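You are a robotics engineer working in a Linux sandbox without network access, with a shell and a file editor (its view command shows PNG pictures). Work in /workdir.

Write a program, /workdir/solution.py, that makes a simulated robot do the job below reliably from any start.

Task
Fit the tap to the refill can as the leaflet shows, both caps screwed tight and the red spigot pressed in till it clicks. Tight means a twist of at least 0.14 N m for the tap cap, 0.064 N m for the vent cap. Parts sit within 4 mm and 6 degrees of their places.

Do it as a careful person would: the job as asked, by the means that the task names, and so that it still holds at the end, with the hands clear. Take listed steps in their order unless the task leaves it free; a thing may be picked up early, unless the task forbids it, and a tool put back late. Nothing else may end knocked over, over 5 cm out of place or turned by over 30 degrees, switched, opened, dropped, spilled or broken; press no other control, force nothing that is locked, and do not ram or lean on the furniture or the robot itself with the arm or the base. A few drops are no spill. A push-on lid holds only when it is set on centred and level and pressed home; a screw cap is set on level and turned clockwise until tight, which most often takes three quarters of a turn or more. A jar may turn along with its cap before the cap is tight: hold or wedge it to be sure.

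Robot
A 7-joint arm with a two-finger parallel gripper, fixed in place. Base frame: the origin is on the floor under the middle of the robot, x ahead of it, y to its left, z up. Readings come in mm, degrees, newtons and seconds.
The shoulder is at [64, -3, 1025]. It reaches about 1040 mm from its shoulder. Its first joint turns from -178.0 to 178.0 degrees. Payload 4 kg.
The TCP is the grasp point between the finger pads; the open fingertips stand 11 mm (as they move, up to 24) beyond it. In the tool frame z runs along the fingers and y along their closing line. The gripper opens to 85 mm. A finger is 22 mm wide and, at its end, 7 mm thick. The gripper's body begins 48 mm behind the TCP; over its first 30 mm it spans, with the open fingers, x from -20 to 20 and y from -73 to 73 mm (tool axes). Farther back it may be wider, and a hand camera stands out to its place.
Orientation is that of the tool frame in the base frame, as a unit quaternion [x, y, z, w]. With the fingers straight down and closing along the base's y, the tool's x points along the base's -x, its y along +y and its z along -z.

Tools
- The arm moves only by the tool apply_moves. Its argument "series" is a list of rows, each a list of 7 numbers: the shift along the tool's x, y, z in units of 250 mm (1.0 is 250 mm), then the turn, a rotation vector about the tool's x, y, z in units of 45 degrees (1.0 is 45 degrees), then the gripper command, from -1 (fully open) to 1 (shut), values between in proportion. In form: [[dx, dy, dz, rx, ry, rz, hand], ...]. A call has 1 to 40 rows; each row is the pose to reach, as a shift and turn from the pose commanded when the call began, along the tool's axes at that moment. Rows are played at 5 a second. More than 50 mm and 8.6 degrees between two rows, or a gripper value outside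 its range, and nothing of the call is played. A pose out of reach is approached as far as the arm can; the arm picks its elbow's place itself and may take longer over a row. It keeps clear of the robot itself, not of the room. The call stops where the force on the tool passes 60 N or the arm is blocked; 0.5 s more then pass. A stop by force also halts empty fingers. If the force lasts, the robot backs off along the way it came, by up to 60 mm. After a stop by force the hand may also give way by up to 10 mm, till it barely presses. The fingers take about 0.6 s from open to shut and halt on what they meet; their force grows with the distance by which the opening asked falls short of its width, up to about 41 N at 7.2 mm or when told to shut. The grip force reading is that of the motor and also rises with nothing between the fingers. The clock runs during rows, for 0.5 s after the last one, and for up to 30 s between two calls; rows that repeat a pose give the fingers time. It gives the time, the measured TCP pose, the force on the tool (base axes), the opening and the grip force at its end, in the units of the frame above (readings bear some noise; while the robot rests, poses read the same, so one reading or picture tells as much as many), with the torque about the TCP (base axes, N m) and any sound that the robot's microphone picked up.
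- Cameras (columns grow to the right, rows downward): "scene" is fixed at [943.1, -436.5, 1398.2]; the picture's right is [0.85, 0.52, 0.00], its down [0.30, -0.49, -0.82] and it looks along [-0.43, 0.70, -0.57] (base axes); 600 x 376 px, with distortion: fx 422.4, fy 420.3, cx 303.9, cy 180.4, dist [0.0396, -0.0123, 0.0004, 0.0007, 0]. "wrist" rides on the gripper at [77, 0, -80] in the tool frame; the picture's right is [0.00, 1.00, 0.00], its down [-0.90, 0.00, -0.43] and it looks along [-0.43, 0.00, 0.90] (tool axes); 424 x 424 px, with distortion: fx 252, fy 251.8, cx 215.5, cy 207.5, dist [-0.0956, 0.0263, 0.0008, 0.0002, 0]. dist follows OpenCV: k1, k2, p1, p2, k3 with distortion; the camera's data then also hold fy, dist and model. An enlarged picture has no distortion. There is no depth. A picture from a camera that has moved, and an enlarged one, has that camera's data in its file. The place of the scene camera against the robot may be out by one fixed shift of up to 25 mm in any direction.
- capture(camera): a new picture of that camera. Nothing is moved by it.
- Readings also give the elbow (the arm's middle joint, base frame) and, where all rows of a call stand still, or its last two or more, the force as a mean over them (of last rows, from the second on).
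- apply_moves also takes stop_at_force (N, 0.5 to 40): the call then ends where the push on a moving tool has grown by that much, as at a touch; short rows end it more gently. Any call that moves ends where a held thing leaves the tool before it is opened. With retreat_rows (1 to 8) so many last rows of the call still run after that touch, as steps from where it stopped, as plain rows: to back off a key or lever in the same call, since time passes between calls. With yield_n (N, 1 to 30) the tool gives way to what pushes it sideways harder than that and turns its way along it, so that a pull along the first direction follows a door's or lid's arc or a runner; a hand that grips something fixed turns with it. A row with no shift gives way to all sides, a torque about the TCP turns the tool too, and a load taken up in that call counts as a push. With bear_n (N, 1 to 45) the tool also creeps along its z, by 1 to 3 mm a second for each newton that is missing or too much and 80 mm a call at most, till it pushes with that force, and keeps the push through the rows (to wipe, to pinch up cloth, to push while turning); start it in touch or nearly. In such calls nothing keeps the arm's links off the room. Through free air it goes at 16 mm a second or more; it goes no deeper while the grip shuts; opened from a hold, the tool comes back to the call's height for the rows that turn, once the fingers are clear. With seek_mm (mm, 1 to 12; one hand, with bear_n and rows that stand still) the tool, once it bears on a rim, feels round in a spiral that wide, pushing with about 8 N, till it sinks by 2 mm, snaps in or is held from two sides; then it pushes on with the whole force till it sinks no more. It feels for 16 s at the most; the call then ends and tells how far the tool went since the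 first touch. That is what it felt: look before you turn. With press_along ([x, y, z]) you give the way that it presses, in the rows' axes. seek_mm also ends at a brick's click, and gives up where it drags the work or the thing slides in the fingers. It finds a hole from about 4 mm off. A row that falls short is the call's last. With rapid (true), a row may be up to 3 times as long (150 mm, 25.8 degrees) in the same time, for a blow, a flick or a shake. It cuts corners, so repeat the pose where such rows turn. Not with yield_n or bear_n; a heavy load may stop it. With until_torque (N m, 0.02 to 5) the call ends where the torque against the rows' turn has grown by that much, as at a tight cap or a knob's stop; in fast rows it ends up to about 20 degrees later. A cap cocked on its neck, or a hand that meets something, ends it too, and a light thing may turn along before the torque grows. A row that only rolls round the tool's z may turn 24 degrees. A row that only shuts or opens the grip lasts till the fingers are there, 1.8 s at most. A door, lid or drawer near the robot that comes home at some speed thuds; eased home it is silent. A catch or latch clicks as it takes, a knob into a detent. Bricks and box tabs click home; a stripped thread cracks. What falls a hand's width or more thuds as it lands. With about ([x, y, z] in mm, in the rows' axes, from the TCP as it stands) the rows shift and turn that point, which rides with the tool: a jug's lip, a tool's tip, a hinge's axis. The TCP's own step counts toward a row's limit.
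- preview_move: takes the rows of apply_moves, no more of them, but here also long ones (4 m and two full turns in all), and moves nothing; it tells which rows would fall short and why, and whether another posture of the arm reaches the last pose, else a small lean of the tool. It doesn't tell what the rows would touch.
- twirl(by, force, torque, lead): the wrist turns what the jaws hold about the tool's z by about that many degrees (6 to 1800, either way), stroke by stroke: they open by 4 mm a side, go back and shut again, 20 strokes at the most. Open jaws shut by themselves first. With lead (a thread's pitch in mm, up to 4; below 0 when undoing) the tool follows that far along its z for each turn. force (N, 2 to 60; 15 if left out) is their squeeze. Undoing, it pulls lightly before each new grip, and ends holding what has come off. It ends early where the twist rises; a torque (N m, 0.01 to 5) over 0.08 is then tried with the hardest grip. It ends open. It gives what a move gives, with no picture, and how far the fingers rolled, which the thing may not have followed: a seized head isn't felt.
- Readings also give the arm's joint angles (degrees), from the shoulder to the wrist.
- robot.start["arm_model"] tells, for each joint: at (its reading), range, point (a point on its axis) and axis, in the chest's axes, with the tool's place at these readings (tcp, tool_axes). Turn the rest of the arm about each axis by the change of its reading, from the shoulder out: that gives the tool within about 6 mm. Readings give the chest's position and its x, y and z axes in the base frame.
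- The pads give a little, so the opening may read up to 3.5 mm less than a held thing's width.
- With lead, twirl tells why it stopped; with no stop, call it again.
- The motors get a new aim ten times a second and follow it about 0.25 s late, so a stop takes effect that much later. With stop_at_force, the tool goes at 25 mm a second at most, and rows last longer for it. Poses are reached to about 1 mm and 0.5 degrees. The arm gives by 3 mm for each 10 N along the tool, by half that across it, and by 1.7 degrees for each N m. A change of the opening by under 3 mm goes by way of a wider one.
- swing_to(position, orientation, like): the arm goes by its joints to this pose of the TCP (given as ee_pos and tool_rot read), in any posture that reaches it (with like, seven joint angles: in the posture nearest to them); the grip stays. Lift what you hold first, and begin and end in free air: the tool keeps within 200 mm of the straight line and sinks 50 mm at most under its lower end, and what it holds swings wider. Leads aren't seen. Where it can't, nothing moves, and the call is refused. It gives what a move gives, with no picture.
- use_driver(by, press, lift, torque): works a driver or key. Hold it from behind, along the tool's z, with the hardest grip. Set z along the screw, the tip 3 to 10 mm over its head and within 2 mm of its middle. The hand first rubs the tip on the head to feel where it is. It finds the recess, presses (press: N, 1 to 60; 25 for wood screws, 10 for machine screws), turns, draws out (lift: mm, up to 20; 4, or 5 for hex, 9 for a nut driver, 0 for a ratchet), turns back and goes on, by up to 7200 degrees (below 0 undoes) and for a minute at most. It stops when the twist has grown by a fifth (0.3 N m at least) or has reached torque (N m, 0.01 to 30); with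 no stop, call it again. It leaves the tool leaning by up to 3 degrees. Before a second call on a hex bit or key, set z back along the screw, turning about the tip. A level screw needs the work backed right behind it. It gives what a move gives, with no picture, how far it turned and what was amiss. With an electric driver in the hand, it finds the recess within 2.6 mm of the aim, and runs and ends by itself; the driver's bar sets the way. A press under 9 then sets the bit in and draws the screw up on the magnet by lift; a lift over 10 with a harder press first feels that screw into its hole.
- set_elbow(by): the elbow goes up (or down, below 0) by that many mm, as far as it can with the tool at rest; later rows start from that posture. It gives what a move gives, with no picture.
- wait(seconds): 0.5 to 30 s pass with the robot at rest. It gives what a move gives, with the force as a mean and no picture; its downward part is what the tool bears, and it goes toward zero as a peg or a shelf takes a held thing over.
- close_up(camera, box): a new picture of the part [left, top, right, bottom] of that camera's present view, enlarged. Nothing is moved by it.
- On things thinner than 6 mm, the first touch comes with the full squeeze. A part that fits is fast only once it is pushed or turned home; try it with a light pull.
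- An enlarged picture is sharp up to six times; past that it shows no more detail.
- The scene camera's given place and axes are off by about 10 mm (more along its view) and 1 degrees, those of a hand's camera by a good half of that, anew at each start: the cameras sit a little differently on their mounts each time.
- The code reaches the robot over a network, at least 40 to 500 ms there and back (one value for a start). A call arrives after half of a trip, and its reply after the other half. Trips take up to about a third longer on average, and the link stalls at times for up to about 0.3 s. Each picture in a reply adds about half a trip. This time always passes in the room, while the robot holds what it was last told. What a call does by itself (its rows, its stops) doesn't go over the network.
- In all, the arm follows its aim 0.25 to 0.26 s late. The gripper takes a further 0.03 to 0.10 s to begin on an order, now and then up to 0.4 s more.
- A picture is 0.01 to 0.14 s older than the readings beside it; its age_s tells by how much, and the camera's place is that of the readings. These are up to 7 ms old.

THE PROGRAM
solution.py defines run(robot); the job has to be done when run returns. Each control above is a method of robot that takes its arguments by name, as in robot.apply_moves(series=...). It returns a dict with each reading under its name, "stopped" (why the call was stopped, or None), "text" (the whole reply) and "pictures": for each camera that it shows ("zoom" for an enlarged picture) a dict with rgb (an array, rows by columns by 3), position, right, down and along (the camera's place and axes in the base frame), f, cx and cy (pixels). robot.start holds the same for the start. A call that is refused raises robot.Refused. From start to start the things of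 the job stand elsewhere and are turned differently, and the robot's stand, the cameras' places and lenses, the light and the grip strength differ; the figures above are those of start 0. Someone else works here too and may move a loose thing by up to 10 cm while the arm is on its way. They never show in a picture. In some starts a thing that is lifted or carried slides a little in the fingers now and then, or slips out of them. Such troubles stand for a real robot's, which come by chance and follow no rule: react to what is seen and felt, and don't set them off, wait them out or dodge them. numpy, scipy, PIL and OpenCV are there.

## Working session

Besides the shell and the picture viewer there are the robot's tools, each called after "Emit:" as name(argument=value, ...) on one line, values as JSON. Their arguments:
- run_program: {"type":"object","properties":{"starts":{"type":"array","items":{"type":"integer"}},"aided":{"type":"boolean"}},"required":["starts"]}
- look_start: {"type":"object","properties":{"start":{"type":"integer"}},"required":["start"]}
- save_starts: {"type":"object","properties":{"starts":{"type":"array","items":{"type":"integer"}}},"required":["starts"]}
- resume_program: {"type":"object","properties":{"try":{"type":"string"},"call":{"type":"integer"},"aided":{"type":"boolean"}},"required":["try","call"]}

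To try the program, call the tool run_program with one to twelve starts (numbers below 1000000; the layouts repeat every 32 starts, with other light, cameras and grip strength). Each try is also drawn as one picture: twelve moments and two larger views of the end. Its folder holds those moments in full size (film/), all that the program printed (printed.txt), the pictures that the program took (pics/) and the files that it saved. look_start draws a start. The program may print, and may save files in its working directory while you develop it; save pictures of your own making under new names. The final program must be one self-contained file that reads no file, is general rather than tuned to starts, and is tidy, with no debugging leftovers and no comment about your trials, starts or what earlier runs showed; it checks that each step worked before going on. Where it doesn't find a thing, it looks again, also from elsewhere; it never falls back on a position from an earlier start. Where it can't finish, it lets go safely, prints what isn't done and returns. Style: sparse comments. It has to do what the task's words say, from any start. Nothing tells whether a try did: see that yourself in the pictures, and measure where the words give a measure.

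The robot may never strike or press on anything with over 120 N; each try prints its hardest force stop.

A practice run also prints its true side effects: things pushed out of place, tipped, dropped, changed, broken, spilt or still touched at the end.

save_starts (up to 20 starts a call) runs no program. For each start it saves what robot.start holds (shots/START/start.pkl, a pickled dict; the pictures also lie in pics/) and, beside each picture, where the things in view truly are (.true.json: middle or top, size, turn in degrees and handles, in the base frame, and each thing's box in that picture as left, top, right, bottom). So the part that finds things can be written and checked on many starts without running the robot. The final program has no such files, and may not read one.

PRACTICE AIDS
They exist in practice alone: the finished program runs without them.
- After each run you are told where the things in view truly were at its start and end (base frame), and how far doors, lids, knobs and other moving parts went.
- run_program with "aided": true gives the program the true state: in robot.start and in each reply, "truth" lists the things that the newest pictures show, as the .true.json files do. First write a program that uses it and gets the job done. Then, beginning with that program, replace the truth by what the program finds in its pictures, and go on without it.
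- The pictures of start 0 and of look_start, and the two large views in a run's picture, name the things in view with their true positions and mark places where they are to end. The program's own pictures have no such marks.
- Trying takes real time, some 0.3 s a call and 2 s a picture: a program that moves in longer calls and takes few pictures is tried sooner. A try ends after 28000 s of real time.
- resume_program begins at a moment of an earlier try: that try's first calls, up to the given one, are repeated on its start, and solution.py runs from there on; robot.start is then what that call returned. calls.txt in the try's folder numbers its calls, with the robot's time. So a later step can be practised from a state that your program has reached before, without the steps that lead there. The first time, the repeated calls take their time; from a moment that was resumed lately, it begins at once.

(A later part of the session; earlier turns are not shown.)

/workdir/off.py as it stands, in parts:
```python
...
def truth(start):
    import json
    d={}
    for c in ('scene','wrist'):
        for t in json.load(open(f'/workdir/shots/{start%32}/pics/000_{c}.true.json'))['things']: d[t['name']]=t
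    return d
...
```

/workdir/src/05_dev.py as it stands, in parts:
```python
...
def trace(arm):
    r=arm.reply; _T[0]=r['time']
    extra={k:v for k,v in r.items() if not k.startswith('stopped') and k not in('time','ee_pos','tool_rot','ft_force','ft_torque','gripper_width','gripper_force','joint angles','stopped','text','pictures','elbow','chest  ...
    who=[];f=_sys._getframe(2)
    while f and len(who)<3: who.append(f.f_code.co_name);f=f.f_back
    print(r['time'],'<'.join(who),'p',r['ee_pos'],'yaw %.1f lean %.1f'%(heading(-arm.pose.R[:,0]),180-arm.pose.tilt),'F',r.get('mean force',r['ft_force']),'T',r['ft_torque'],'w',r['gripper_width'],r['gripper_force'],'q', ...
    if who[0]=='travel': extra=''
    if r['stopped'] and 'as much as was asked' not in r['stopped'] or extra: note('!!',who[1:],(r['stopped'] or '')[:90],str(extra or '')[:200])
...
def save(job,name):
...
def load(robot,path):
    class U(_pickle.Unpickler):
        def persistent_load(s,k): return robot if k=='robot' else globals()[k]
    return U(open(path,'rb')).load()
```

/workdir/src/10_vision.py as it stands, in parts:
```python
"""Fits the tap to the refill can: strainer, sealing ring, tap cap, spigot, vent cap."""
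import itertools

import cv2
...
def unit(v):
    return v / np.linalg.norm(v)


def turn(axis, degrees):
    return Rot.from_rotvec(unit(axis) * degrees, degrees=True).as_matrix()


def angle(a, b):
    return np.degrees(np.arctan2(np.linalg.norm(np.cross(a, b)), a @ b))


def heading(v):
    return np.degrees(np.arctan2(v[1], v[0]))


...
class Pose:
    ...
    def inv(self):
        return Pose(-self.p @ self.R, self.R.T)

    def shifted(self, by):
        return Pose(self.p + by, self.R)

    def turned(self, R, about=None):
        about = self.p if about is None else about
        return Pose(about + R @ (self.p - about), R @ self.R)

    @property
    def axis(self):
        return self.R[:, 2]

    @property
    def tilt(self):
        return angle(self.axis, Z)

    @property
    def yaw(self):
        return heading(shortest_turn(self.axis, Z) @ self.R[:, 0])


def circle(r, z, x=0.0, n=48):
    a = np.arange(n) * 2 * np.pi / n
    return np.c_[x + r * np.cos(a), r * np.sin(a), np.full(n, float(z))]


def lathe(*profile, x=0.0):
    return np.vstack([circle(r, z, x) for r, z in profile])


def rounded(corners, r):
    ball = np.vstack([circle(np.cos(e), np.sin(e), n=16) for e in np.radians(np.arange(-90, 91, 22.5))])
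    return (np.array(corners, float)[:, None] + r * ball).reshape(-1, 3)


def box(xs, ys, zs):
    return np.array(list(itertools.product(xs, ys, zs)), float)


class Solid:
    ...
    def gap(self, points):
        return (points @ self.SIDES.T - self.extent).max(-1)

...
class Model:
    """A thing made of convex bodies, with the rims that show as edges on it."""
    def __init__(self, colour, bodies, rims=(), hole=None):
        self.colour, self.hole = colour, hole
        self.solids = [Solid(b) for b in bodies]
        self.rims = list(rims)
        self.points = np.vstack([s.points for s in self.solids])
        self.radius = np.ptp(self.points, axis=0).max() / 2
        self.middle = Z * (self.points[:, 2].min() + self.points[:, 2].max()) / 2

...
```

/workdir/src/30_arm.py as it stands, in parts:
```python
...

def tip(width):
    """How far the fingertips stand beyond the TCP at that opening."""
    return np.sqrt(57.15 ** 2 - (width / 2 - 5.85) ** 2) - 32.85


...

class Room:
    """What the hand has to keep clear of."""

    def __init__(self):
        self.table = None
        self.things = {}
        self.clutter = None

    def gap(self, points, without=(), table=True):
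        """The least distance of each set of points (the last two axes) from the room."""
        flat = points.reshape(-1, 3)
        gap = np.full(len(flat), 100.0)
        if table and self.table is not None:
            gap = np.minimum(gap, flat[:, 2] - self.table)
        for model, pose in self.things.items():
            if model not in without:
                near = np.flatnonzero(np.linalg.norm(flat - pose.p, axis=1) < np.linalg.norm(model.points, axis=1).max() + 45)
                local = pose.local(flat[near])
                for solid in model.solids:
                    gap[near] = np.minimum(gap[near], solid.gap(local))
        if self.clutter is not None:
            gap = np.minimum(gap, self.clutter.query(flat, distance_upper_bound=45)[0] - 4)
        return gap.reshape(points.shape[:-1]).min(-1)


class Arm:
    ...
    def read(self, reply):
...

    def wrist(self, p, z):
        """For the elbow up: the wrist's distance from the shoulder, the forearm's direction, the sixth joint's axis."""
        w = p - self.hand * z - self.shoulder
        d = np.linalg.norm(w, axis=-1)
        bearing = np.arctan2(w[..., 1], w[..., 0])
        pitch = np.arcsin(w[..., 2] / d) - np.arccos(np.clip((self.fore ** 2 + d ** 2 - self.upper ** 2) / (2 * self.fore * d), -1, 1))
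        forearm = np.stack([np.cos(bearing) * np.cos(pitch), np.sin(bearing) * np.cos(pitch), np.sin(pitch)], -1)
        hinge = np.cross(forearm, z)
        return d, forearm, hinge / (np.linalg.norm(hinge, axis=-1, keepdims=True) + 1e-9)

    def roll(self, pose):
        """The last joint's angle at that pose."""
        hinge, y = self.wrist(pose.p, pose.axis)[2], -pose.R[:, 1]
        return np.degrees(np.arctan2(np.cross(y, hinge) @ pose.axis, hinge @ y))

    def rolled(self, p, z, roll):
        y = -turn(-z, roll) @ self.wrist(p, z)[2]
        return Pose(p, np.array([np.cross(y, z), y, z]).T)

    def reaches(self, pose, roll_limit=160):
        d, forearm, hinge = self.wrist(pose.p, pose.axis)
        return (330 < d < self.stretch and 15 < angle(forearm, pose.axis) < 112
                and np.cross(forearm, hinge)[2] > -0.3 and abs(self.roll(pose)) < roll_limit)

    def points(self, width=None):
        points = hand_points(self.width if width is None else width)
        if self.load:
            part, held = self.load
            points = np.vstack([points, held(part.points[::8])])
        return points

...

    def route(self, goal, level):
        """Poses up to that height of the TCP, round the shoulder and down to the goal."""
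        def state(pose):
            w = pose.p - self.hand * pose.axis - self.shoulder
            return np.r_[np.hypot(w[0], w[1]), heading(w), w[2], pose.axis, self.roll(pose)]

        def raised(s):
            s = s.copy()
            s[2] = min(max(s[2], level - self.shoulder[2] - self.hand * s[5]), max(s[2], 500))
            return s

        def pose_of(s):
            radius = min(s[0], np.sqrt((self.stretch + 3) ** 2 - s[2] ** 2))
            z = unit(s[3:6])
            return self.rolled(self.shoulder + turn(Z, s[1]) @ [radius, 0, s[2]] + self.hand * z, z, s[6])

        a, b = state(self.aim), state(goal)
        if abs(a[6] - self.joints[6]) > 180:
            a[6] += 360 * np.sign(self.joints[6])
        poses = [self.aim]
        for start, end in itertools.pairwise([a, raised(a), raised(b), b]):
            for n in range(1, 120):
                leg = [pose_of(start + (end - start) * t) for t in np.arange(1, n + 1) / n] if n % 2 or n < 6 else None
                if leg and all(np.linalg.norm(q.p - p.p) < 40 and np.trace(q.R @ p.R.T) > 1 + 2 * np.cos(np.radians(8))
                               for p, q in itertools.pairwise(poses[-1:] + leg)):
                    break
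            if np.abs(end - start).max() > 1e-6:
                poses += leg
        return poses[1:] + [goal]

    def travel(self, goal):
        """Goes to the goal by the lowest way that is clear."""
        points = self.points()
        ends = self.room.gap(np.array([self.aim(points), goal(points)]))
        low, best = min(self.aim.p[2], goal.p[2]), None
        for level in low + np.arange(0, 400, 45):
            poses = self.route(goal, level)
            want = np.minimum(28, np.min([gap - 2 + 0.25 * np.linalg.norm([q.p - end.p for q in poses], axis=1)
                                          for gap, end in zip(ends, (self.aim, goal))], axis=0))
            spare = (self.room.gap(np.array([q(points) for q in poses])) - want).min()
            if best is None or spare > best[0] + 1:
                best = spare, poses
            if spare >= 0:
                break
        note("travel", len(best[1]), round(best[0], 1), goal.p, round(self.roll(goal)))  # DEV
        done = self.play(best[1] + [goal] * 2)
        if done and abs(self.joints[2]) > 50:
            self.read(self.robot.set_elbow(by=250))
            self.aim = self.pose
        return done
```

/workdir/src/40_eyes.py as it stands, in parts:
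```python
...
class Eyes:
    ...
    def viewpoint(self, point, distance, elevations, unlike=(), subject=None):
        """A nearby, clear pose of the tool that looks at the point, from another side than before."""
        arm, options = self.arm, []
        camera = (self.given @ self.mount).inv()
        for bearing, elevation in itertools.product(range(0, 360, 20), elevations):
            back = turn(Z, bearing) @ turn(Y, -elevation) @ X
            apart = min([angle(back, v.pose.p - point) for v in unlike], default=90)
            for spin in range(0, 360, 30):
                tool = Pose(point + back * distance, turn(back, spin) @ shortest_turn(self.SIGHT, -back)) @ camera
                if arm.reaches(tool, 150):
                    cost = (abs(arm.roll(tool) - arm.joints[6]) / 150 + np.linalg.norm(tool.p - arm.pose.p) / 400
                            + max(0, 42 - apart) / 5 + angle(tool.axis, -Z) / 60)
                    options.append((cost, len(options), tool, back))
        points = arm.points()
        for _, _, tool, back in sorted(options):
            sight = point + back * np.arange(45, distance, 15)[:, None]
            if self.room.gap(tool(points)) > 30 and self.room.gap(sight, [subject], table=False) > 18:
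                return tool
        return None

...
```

```bash
cd /workdir; python3 - <<'E'
exec(open('off.py').read())
for s in (0,7,11):
    print(s)
    for n,t in truth(s).items(): print('  ',n,{k:v for k,v in t.items() if k not in('name','box')})
E
```

```text
0
   refill can {'centre': [499.0, 398.0, 823.0], 'size': [216.0, 112.0, 167.0], 'yaw': -178.0, 'tilt': 0, 'foot_top_z': [740.0, 907.0]}
   strainer cup {'centre': [645.0, 232.0, 761.0], 'size': [47.0, 44.0, 41.0], 'yaw': 80.0, 'tilt': 0, 'foot_top_z': [740.0, 781.0]}
   sealing ring {'centre': [663.0, 31.0, 764.0], 'size': [47.0, 47.0, 4.0], 'yaw': -49.0, 'tilt': 0, 'foot_top_z': [762.0, 766.0]}
   tap cap {'centre': [661.0, -78.0, 767.0], 'size': [57.0, 62.0, 50.0], 'yaw': 17.0, 'tilt': 16, 'foot_top_z': [732.0, 801.0]}
   tap spigot {'centre': [551.0, 185.0, 761.0], 'size': [36.0, 25.0, 42.0], 'yaw': -62.0, 'tilt': 0, 'foot_top_z': [740.0, 782.0]}
   vent cap {'centre': [741.0, -23.0, 758.0], 'size': [25.0, 25.0, 17.0], 'yaw': -158.0, 'tilt': 0, 'foot_top_z': [750.0, 767.0]}
   tap parts board {'centre': [736.0, 39.0, 758.0], 'size': [170.0, 200.0, 36.0], 'yaw': -49.0, 'tilt': 0, 'foot_top_z': [740.0, 776.0]}
7
   refill can {'centre': [513.0, 503.0, 823.0], 'size': [216.0, 112.0, 167.0], 'yaw': -124.0, 'tilt': 0, 'foot_top_z': [740.0, 907.0]}
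   strainer cup {'centre': [485.0, 306.0, 761.0], 'size': [47.0, 44.0, 41.0], 'yaw': 148.0, 'tilt': 0, 'foot_top_z': [740.0, 781.0]}
   sealing ring {'centre': [638.0, 192.0, 764.0], 'size': [47.0, 47.0, 4.0], 'yaw': -48.0, 'tilt': 0, 'foot_top_z': [762.0, 766.0]}
   tap cap {'centre': [656.0, 371.0, 765.0], 'size': [57.0, 62.0, 50.0], 'yaw': -85.0, 'tilt': 0, 'foot_top_z': [740.0, 790.0]}
   tap spigot {'centre': [707.0, 144.0, 771.0], 'size': [36.0, 25.0, 42.0], 'yaw': -23.0, 'tilt': 0, 'foot_top_z': [750.0, 792.0]}
   vent cap {'centre': [750.0, 70.0, 748.0], 'size': [25.0, 25.0, 17.0], 'yaw': -54.0, 'tilt': 0, 'foot_top_z': [740.0, 757.0]}
11
   refill can {'centre': [409.0, 548.0, 823.0], 'size': [216.0, 112.0, 167.0], 'yaw': 31.0, 'tilt': 0, 'foot_top_z': [740.0, 907.0]}
   strainer cup {'centre': [559.0, 404.0, 761.0], 'size': [47.0, 44.0, 41.0], 'yaw': -31.0, 'tilt': 0, 'foot_top_z': [740.0, 781.0]}
   sealing ring {'centre': [603.0, 238.0, 764.0], 'size': [47.0, 47.0, 4.0], 'yaw': -45.0, 'tilt': 0, 'foot_top_z': [762.0, 766.0]}
   tap cap {'centre': [830.0, 201.0, 765.0], 'size': [57.0, 62.0, 50.0], 'yaw': 132.0, 'tilt': 0, 'foot_top_z': [740.0, 790.0]}
   tap spigot {'centre': [710.0, 99.0, 761.0], 'size': [36.0, 25.0, 42.0], 'yaw': 68.0, 'tilt': 0, 'foot_top_z': [740.0, 782.0]}
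   vent cap {'centre': [778.0, 316.0, 752.0], 'size': [25.0, 25.0, 17.0], 'yaw': -42.0, 'tilt': 89, 'foot_top_z': [739.0, 766.0]}
```

```bash
cd /workdir && python3 - <<'E'
from PIL import Image
M=Image.new('RGB',(1800,1128))
for j,s in enumerate((0,2,4,5,6,7,8,11,15)):
    M.paste(Image.open(f'shots/{s}/pics/000_scene.png').convert('RGB'),((j%3)*600,(j//3)*376))
M.save('v/m.png')
E
```

```text
(no output)
```

View /workdir/v/m.png

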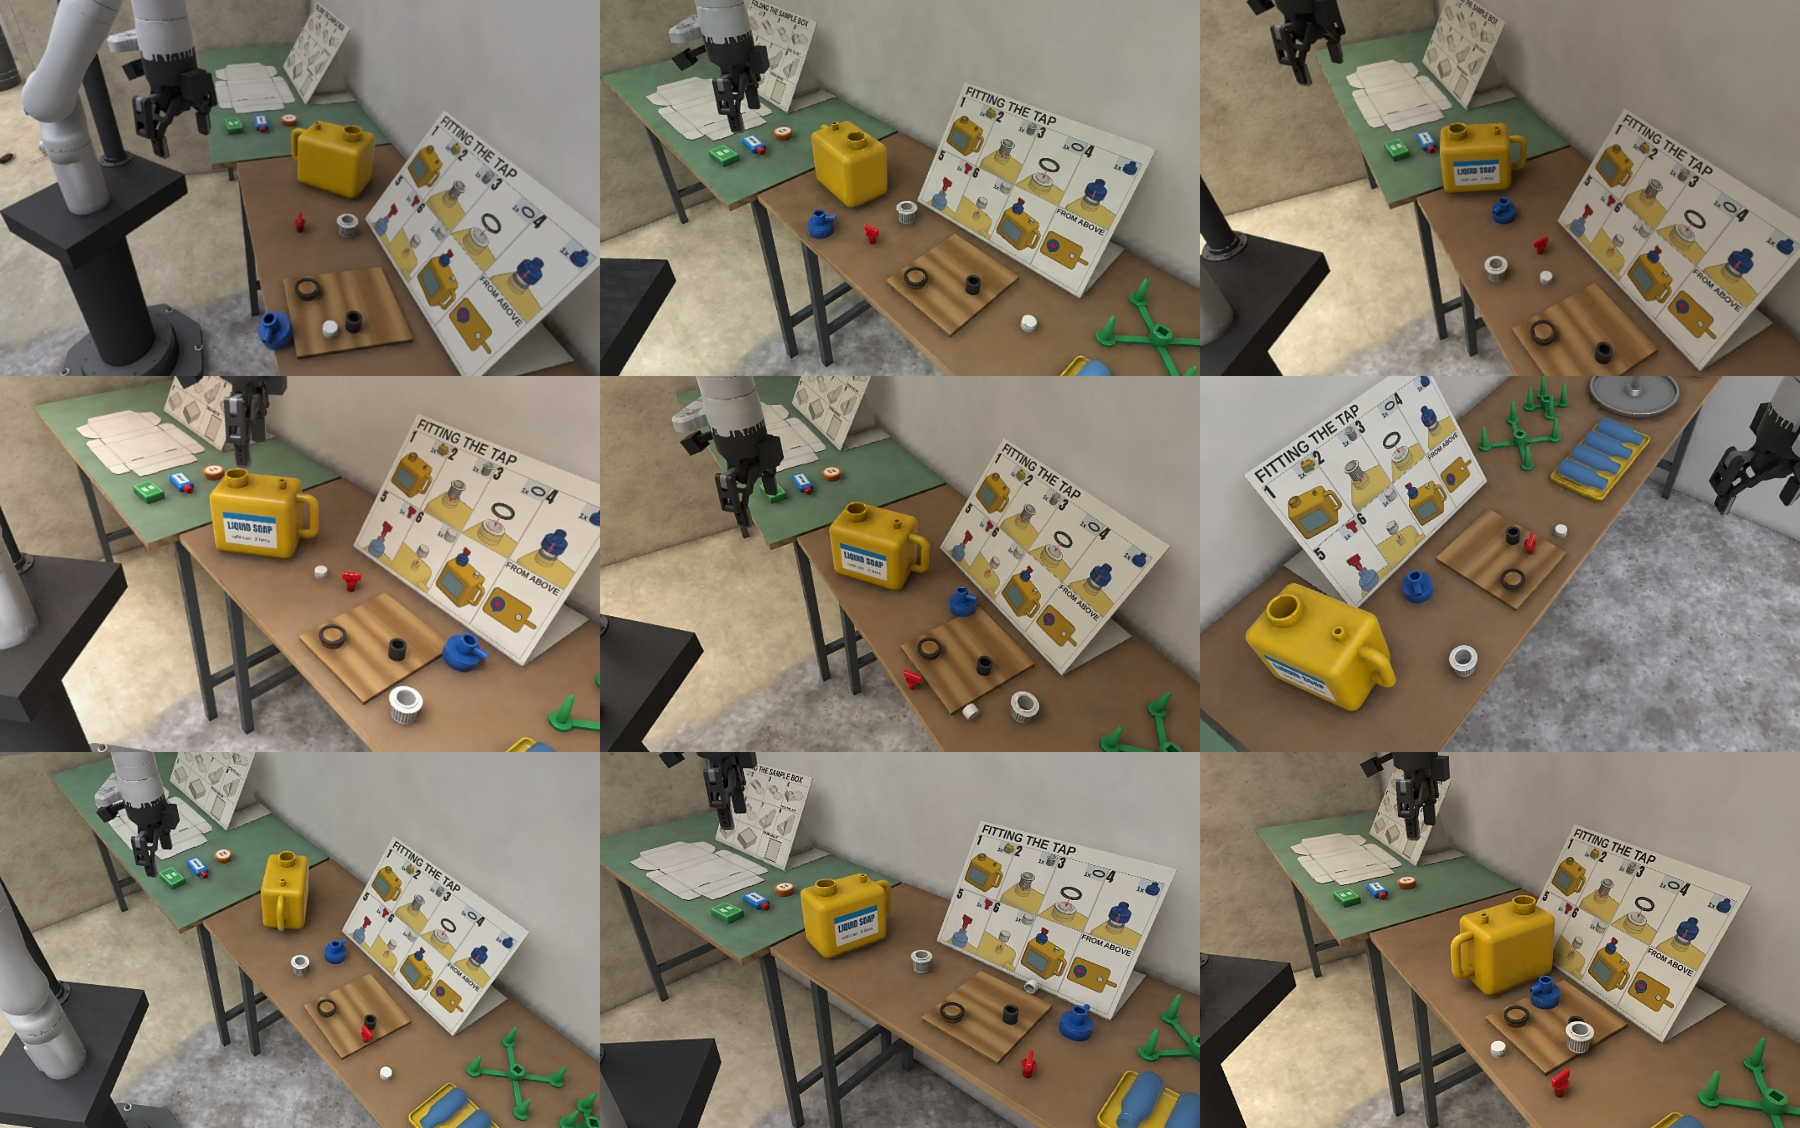

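```bash
cd /workdir && cp -r src src_017 && cat > src/15_hand.py <<'E'


# ---------------------------------------------------------------- the hand, in the tool frame

SPARE = 14  # the fingers open by this much more than a part is wide


def tip(width):
    """How far the fingertips stand beyond the TCP at that opening."""
    return np.sqrt(57.15 ** 2 - (width / 2 - 5.85) ** 2) - 32.85


def finger_bodies(width):
    """Each finger's pad and the links behind it."""
    end, half, out = tip(width), width / 2, 62 + width / 8
    for side in ([1, 1, 1], [1, -1, 1]):
        yield np.vstack([box((-11, 11), (half, half + 7.5), [end]), box((-11, 11), (half, half + 14), [end - 38])]) * side
        yield np.vstack([box((-19, 19), (half, half + 22), [end - 38]), box((-20, 20), (0, out), (-48, -80))]) * side


@functools.cache
def hand_points(width):
    """Points over the surface of the fingers, the camera and the wrist."""
    def grid(xs, ys, zs, step):
        return box(*(np.linspace(a, b, int(np.ceil((b - a) / step)) + 1) for a, b in (xs, ys, zs)))

    end, half, out = tip(width), width / 2, 62 + width / 8
    finger = np.vstack([box((-11, 0, 11), (half, half + 7.5), [end]),
                        box((-11, 11), (half + 1, half + 10), [end - 12]),
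                        box((-11, 11), (half + 1, half + 14), [end - 25]),
                        box((-19, 0, 19), (half + 2, half + 22), [end - 40]),
                        box((-16, 0, 16), [(half + 22 + out) / 2], [(end - 40 - 48) / 2]),
                        box((-20, 0, 20), (12, 30, 48, out), [-48]), box((-20, 0, 20), [out], (-64, -80))])
    return np.vstack([finger, finger * [1, -1, 1],
                      grid((60, 98), (-16, 16), (-98, -62), 19), grid((-58, -38), (-16, 16), (-115, -75), 21),
                      grid((50, 78), (-52, 52), (-160, -128), 35), circle(38, -80, n=10),
                      *(circle(47, z, n=10) for z in (-120, -170, -220, -270)), circle(60, -320, n=10)])


class Hold(Pose):
    """The tool's pose in a part's frame, with the width between the pads."""

    def __init__(self, p, R, width):
        super().__init__(p, R)
        self.width = width

    @property
    def lean(self):
        return 180 - self.tilt


def grasp(pinch, lowest, width, spin, lean):
    """Pads on the z axis at height `pinch`, reaching down to `lowest`; they close along `spin` and lean about it."""
    y = turn(Z, spin) @ X
    z = turn(y, lean) @ -Z
    room = (pinch - lowest - 11 * abs(np.sin(np.radians(lean)))) / np.cos(np.radians(min(abs(lean), 60)))
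    bite = np.clip(room, min(pinch - lowest, 4 if abs(lean) < 60 else 6), 12)
    return Hold(pinch * Z - (tip(width) - bite) * z, np.array([np.cross(y, z), y, z]).T, width)
E
cat > src/20_models.py <<'E'


# ---------------------------------------------------------------- the things, in mm, each standing on its origin

def both_ways(leans):
    return [side * lean for lean in leans for side in ((1, -1) if lean % 180 else (1,))]


SLIGHT, STEEP, UPTURNED = (0, 7, 14, 21, 28, 36), (45, 54, 63, 72, 81, 90), (105, 120, 135, 150, 165, 180)
Grip = collections.namedtuple("Grip", "body pinch lowest leans spins cost", defaults=(range(0, 360, 15), 0))


class Part(Model):
    """A part to be fitted, with its place on the can and the ways to grip it.

    `period` is the turn after which it looks the same (0: any), `crown` what shows of it once fitted, and
    `leeway` how far the pads keep from the bodies that they don't grip.
    """

    def __init__(self, name, colour, bodies, rims, seat, grips, squeeze=8, period=0, leeway=1, hole=None, crown=None):
        super().__init__(colour, bodies, rims, hole)
        self.name, self.seat, self.grips, self.crown = name, Pose(seat), grips, crown or self
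        self.squeeze, self.period, self.leeway = squeeze, period, leeway
        self.height = self.points[:, 2].max()

    def hold(self, grip, spin, lean):
        """That grip's hold, or None where a finger would meet another body of the part."""
        body = self.solids[grip.body]
        width = round(np.ptp(body.points @ turn(Z, spin) @ X), 1)
        hold = grasp(grip.pinch, grip.lowest, width, spin, lean)
        pads = hold(box(np.linspace(-11, 11, 5), (-width / 2, width / 2), tip(width) - np.arange(0, 45, 5)))
        return hold if all(s is body or s.gap(pads).min() > self.leeway for s in self.solids) else None

    @functools.cached_property
    def holds(self):
        every = [(self.hold(grip, spin, lean), grip.cost)
                 for grip in self.grips for lean in both_ways(grip.leans) for spin in grip.spins]
        return {hold: cost for hold, cost in every if hold}

    def resting(self, R, point):
        """The pose, so turned, in which it lies on a level surface with its middle over the point."""
        pose = Pose(point - R @ self.middle, R)
        return pose.shifted(Z * (point[2] - pose(self.points)[:, 2].min()))


class Cap(Part):
    """A screw cap: set on, it stands `thread` over its seat; it is tight from a twist of `tight`."""
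    PITCH = 5.0

    def __init__(self, *arguments, thread, tight, **options):
        super().__init__(*arguments, **options)
        self.thread, self.tight = thread, tight


VENT_X, CAN_TOP, NECK_TOP, VENT_TOP = 95.0, 145.0, 167.0, 161.0

# The can's origin is under its big neck, x runs to its handle, and the label faces -y.
CAN = Model("yellow",
            [rounded(box((-30.2, 110.2), (-43.2, 43.2), (14.5, CAN_TOP - 14.5)), 14.5),
             lathe((23.6, CAN_TOP), (23.6, NECK_TOP)),
             lathe((8.4, CAN_TOP), (8.4, VENT_TOP), x=VENT_X),
             rounded([(125, 0, 45), (151, 0, 45), (160.7, 0, 55), (160.7, 0, 115), (151, 0, 124.5), (125, 0, 124.5)], 8.7)],
            [circle(23.6, NECK_TOP), circle(19.4, NECK_TOP), circle(8.4, VENT_TOP, VENT_X), circle(4.7, VENT_TOP, VENT_X)])
NECKS = CAN.solids[1:3]

FLANGE = Model("white", [lathe((23.4, 36.2), (23.4, 37.7)), lathe((16.6, 37.7), (16.6, 41))],
               [circle(23.4, 37.7), circle(16.6, 41), circle(13.7, 41)], hole=circle(13.7, 41))
STRAINER = Part("strainer", "white", [lathe((13, 0), (17.5, 4), (17.5, 36.2)), *(s.points for s in FLANGE.solids)],
                FLANGE.rims, (0, 0, 131.5), [Grip(1, 37, 33, SLIGHT + STEEP), Grip(0, 12, 6, UPTURNED)],
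                squeeze=5, crown=FLANGE)
RING = Part("sealing ring", "black", [lathe((23.2, 0), (23.2, 4))], [circle(17.4, 4)],
            (0, 0, 169.3), [Grip(0, 3.5, -1.5, SLIGHT), Grip(0, 3.5, 0.7, (0, 4), cost=2)], squeeze=5, hole=circle(17.4, 4))
CAP = Cap("tap cap", "blue",
          [lathe((28, 0), (28, 24)), lathe((13.4, 24), (13.4, 50)), lathe((5.7, 12.5), (5.7, 34)) @ turn(X, 90).T + 37.4 * Z],
          [circle(8.8, 50), circle(13.4, 50)], (0, 0, 152.8), [Grip(0, 15, 5, SLIGHT + STEEP + UPTURNED)],
          period=360, leeway=3, thread=10.5, tight=0.14)
HEAD = Model("red", [lathe((12.4, 23.3), (12.4, 26)), rounded(box((-15.3, 15.3), (-1.4, 1.4), (28.6, 39.8)), 2.2)])
SPIGOT = Part("spigot", "red", [lathe((6.7, 0), (8.3, 2.8), (8.3, 23.3)), *(s.points for s in HEAD.solids)], [],
              (0, 0, CAP.seat.p[2] + 26.5),
              [Grip(2, 36, 27.5, SLIGHT, (90, 270)),
               *(Grip(2, 35, 26, SLIGHT + STEEP, (off, 180 + off), 3 + abs(off) / 8) for off in both_ways((0, 10, 20, 30)))],
              period=180, crown=HEAD)
VENT = Cap("vent cap", "white", [lathe((12.5, 0), (12.5, 15.4), (11, 17))], [], (VENT_X, 0, 147.3),
           [Grip(0, 11, 3, SLIGHT + STEEP), Grip(0, 4.5, -2, UPTURNED)], thread=6, tight=0.064)
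PARTS = (STRAINER, RING, CAP, SPIGOT, VENT)

BOARD_TOP, HOLDER = 10.0, np.array([45.0, 6.0, 0])
BOARD = Model("wood", [box((-85, 85), (-100, 100), (0, BOARD_TOP)), lathe((21, 10), (21, 24)) + [-42, -60, 0],
                       lathe((14, 10), (14, 36)) + HOLDER])
E
python3 - <<'E'
import re
s=open('/workdir/src/10_vision.py').read()
s=s.replace("import itertools\n","import collections\nimport functools\nimport itertools\n",1)
open('/workdir/src/10_vision.py','w').write(s)
s=open('/workdir/src/30_arm.py').read()
a=s.index("def tip(width)");b=s.index("class Room:")
s=s[:a]+s[b:]
s=s.replace('''                for solid in model.solids:
                    gap[near] = np.minimum(gap[near], solid.gap(local))
''','''                for solid in model.solids:
                    if len(near) and solid not in without:
                        gap[near] = np.minimum(gap[near], solid.gap(local))
''')
s=s.replace("np.linalg.norm(model.points, axis=1).max() + 45)","model.span + 45)")
s=s.replace('''    def points(self, width=None):
        points = hand_points(self.width if width is None else width)
''','''    @property
    def hold(self):
        """The tool's pose on the held part."""
        pose = self.load[1].inv()
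        return Hold(pose.p, pose.R, round(self.width))

    @property
    def carried(self):
        """The held part's pose."""
        return self.pose @ self.load[1]

    def points(self):
        points = hand_points(round(max(self.width, 42.5 * (1 - self.command))))
''')
a=s.index("    def route(self");b=s.index("    def travel(self")
s=s[:a]+'''    def route(self, goal, level):
        """Poses up to that height of the TCP, round the shoulder and down to the goal."""
        def raised(pose):
            w = pose.p - self.hand * pose.axis - self.shoulder
            z = min(w[2] + max(level - pose.p[2], 0), max(w[2], 500))
            inward = min(1, np.sqrt((self.stretch + 3) ** 2 - z ** 2) / np.hypot(w[0], w[1]))
            return pose.shifted(np.r_[w[:2] * inward, z] - w)

        def state(pose):
            w = pose.p - self.hand * pose.axis - self.shoulder
            z = pose.axis @ self.forearm(w)
            return np.r_[np.hypot(w[0], w[1]), heading(w), w[2], heading(z), angle(z, Z), self.roll(pose)]

        def pose_of(s):
            w = turn(Z, s[1]) @ [s[0], 0, s[2]]
            z = self.forearm(w) @ turn(Z, s[3]) @ turn(Y, s[4]) @ Z
            return self.rolled(self.shoulder + w + self.hand * z, z, s[5])

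        def upright(p, q):
            n = int(np.ceil(np.linalg.norm(q.p - p.p) / 38))
            return [Pose(p.p + (q.p - p.p) * k / n, p.R) for k in range(1, n + 1)]

        first, last = raised(self.aim), raised(goal)
        a, b = state(first), state(last)
        if abs(a[5] - self.joints[6]) > 180:
            a[5] += 360 * np.sign(self.joints[6])
        n = 1
        while n < 200:
            across = [pose_of(a + (b - a) * k / n) for k in range(1, n + 1)]
            stride = max(max(np.linalg.norm(q.p - p.p) / 40, turn_between(p, q) / 8) for p, q in itertools.pairwise([first] + across))
            if stride < 1:
                break
            n = int(n * stride) + 1
        return upright(self.aim, first) + across + upright(last, goal) + [goal]

'''+s[b:]
a=s.index("    def wrist(self");b=s.index("    def roll(self")
s=s[:a]+'''    def forearm(self, w):
        """The forearm's axes, z along it and x below it, with the elbow up and the wrist that far from the shoulder."""
        d = np.linalg.norm(w)
        pitch = np.arcsin(w[2] / d) - np.arccos(np.clip((self.fore ** 2 + d ** 2 - self.upper ** 2) / (2 * self.fore * d), -1, 1))
        side = unit(np.array([-w[1], w[0], 0]))
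        along = np.array([side[1] * np.cos(pitch), -side[0] * np.cos(pitch), np.sin(pitch)])
        return np.array([np.cross(side, along), side, along]).T

    def hinge(self, p, z):
        """The sixth joint's axis."""
        return unit(np.cross(self.forearm(p - self.hand * z - self.shoulder)[:, 2], z) + 1e-9)

'''+s[b:]
s=s.replace("hinge, y = self.wrist(pose.p, pose.axis)[2], -pose.R[:, 1]","hinge, y = self.hinge(pose.p, pose.axis), -pose.R[:, 1]")
s=s.replace("self.wrist(p, z)[2]","self.hinge(p, z)")
a=s.index("    def reaches(self");b=s.index("    @property\n    def hold(")
s=s[:a]+'''    def reaches(self, pose, roll_limit=160, least_bend=15):
        w = pose.p - self.hand * pose.axis - self.shoulder
        if not 330 < np.linalg.norm(w) < self.stretch:
            return False
        z = pose.axis @ self.forearm(w)
        return least_bend < angle(z, Z) < 112 and abs(heading(z)) < 115 and abs(self.roll(pose)) < roll_limit

'''+s[b:]
s=s.replace("if done and abs(self.joints[2]) > 50:","if done and abs(self.joints[2]) > 42:")
open('/workdir/src/30_arm.py','w').write(s)
s=open('/workdir/src/10_vision.py').read()
s=s.replace('''        self.middle = Z *''','''        self.span = np.linalg.norm(self.points, axis=1).max()
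        self.middle = Z *''')
s=s.replace('''def circle(r, z''','''def turn_between(a, b):
    return np.degrees(np.arccos(np.clip((np.trace(a.R @ b.R.T) - 1) / 2, -1, 1)))


def spun(pose, yaws=range(0, 360, 15)):
    return [pose @ Pose(R=turn(Z, yaw)) for yaw in yaws]


def circle(r, z''')
open('/workdir/src/10_vision.py','w').write(s)
s=open('/workdir/src/40_eyes.py').read()
s=s.replace("arm.reaches(tool, 150)","arm.reaches(tool, 140, 25)")
open('/workdir/src/40_eyes.py','w').write(s)
E
cat t1.py | head -40; python3 - <<'E'
import pickle
d=pickle.load(open('/workdir/shots/0/start.pkl','rb'));print(d['arm_model']['range'])
E
```

```text
exec(open('/workdir/off.py').read())
import time
ims=[]
B={0:(736,39,-49),1:(740,184,-45),2:(746,180,-45),6:(711,286,-45),7:(711,201,-48),9:(605,251,-45),11:(675,251,-45),12:(621,157,-40),15:(759,120,-43)}
for st in B:
    vs=views(f'6:{st}');T=truth(st);print('==',st,end=' ')
    note=lambda *a:None
    m,pts=calibrate(vs)
    for v in vs: v.pose=v.given@m
    can=find_can(vs)
    room=Room();room.table=can.p[2];room.things[CAN]=can
    pl=Plan(vs,room);t0=time.time()
    for part,n in zip(PARTS,('strainer cup','sealing ring','tap cap','tap spigot','vent cap')):
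        L=[];note=lambda *a:L.append((a[2],int(np.linalg.norm(a[3][:2]-T[n]['centre'][:2]))));pl.candidates(part,2);print(*L,end='; ')
    note=lambda *a:None
    b=pl.board();tb=Pose([*B[st][:2],740],turn(Z,B[st][2]));print(round(time.time()-t0,1),b.p-tb.p,round(wrap(b.yaw-tb.yaw),1),end=' ')
    k=pl.mean(pl.coloured('black',28),0,12)*(BOARD.solids[0].gap(tb.local(pl.points(5)))<0);print(tb.local(np.r_[pl.xy.reshape(-1,2)[k.argmax()],0])[:2])
    rgb=np.dstack([pl.mosaic(lambda v:v.smooth[...,k],14) for k in range(3)]).astype(np.uint8)
    for p in pl.clutter():
        j,i=((p[:2]-pl.xy[0,0])/2.5).round().astype(int);rgb[i,j]=(255,0,255-3*(p[2]-740).clip(0,80))
    ims.append(rgb[30:380,200:550])
montage(ims,5)
[[-175.0, 175.0], [-126.0, 126.0], [-175.0, 175.0], [2.0, 145.0], [-175.0, 175.0], [-117.0, 117.0], [-175.0, 175.0]]
```

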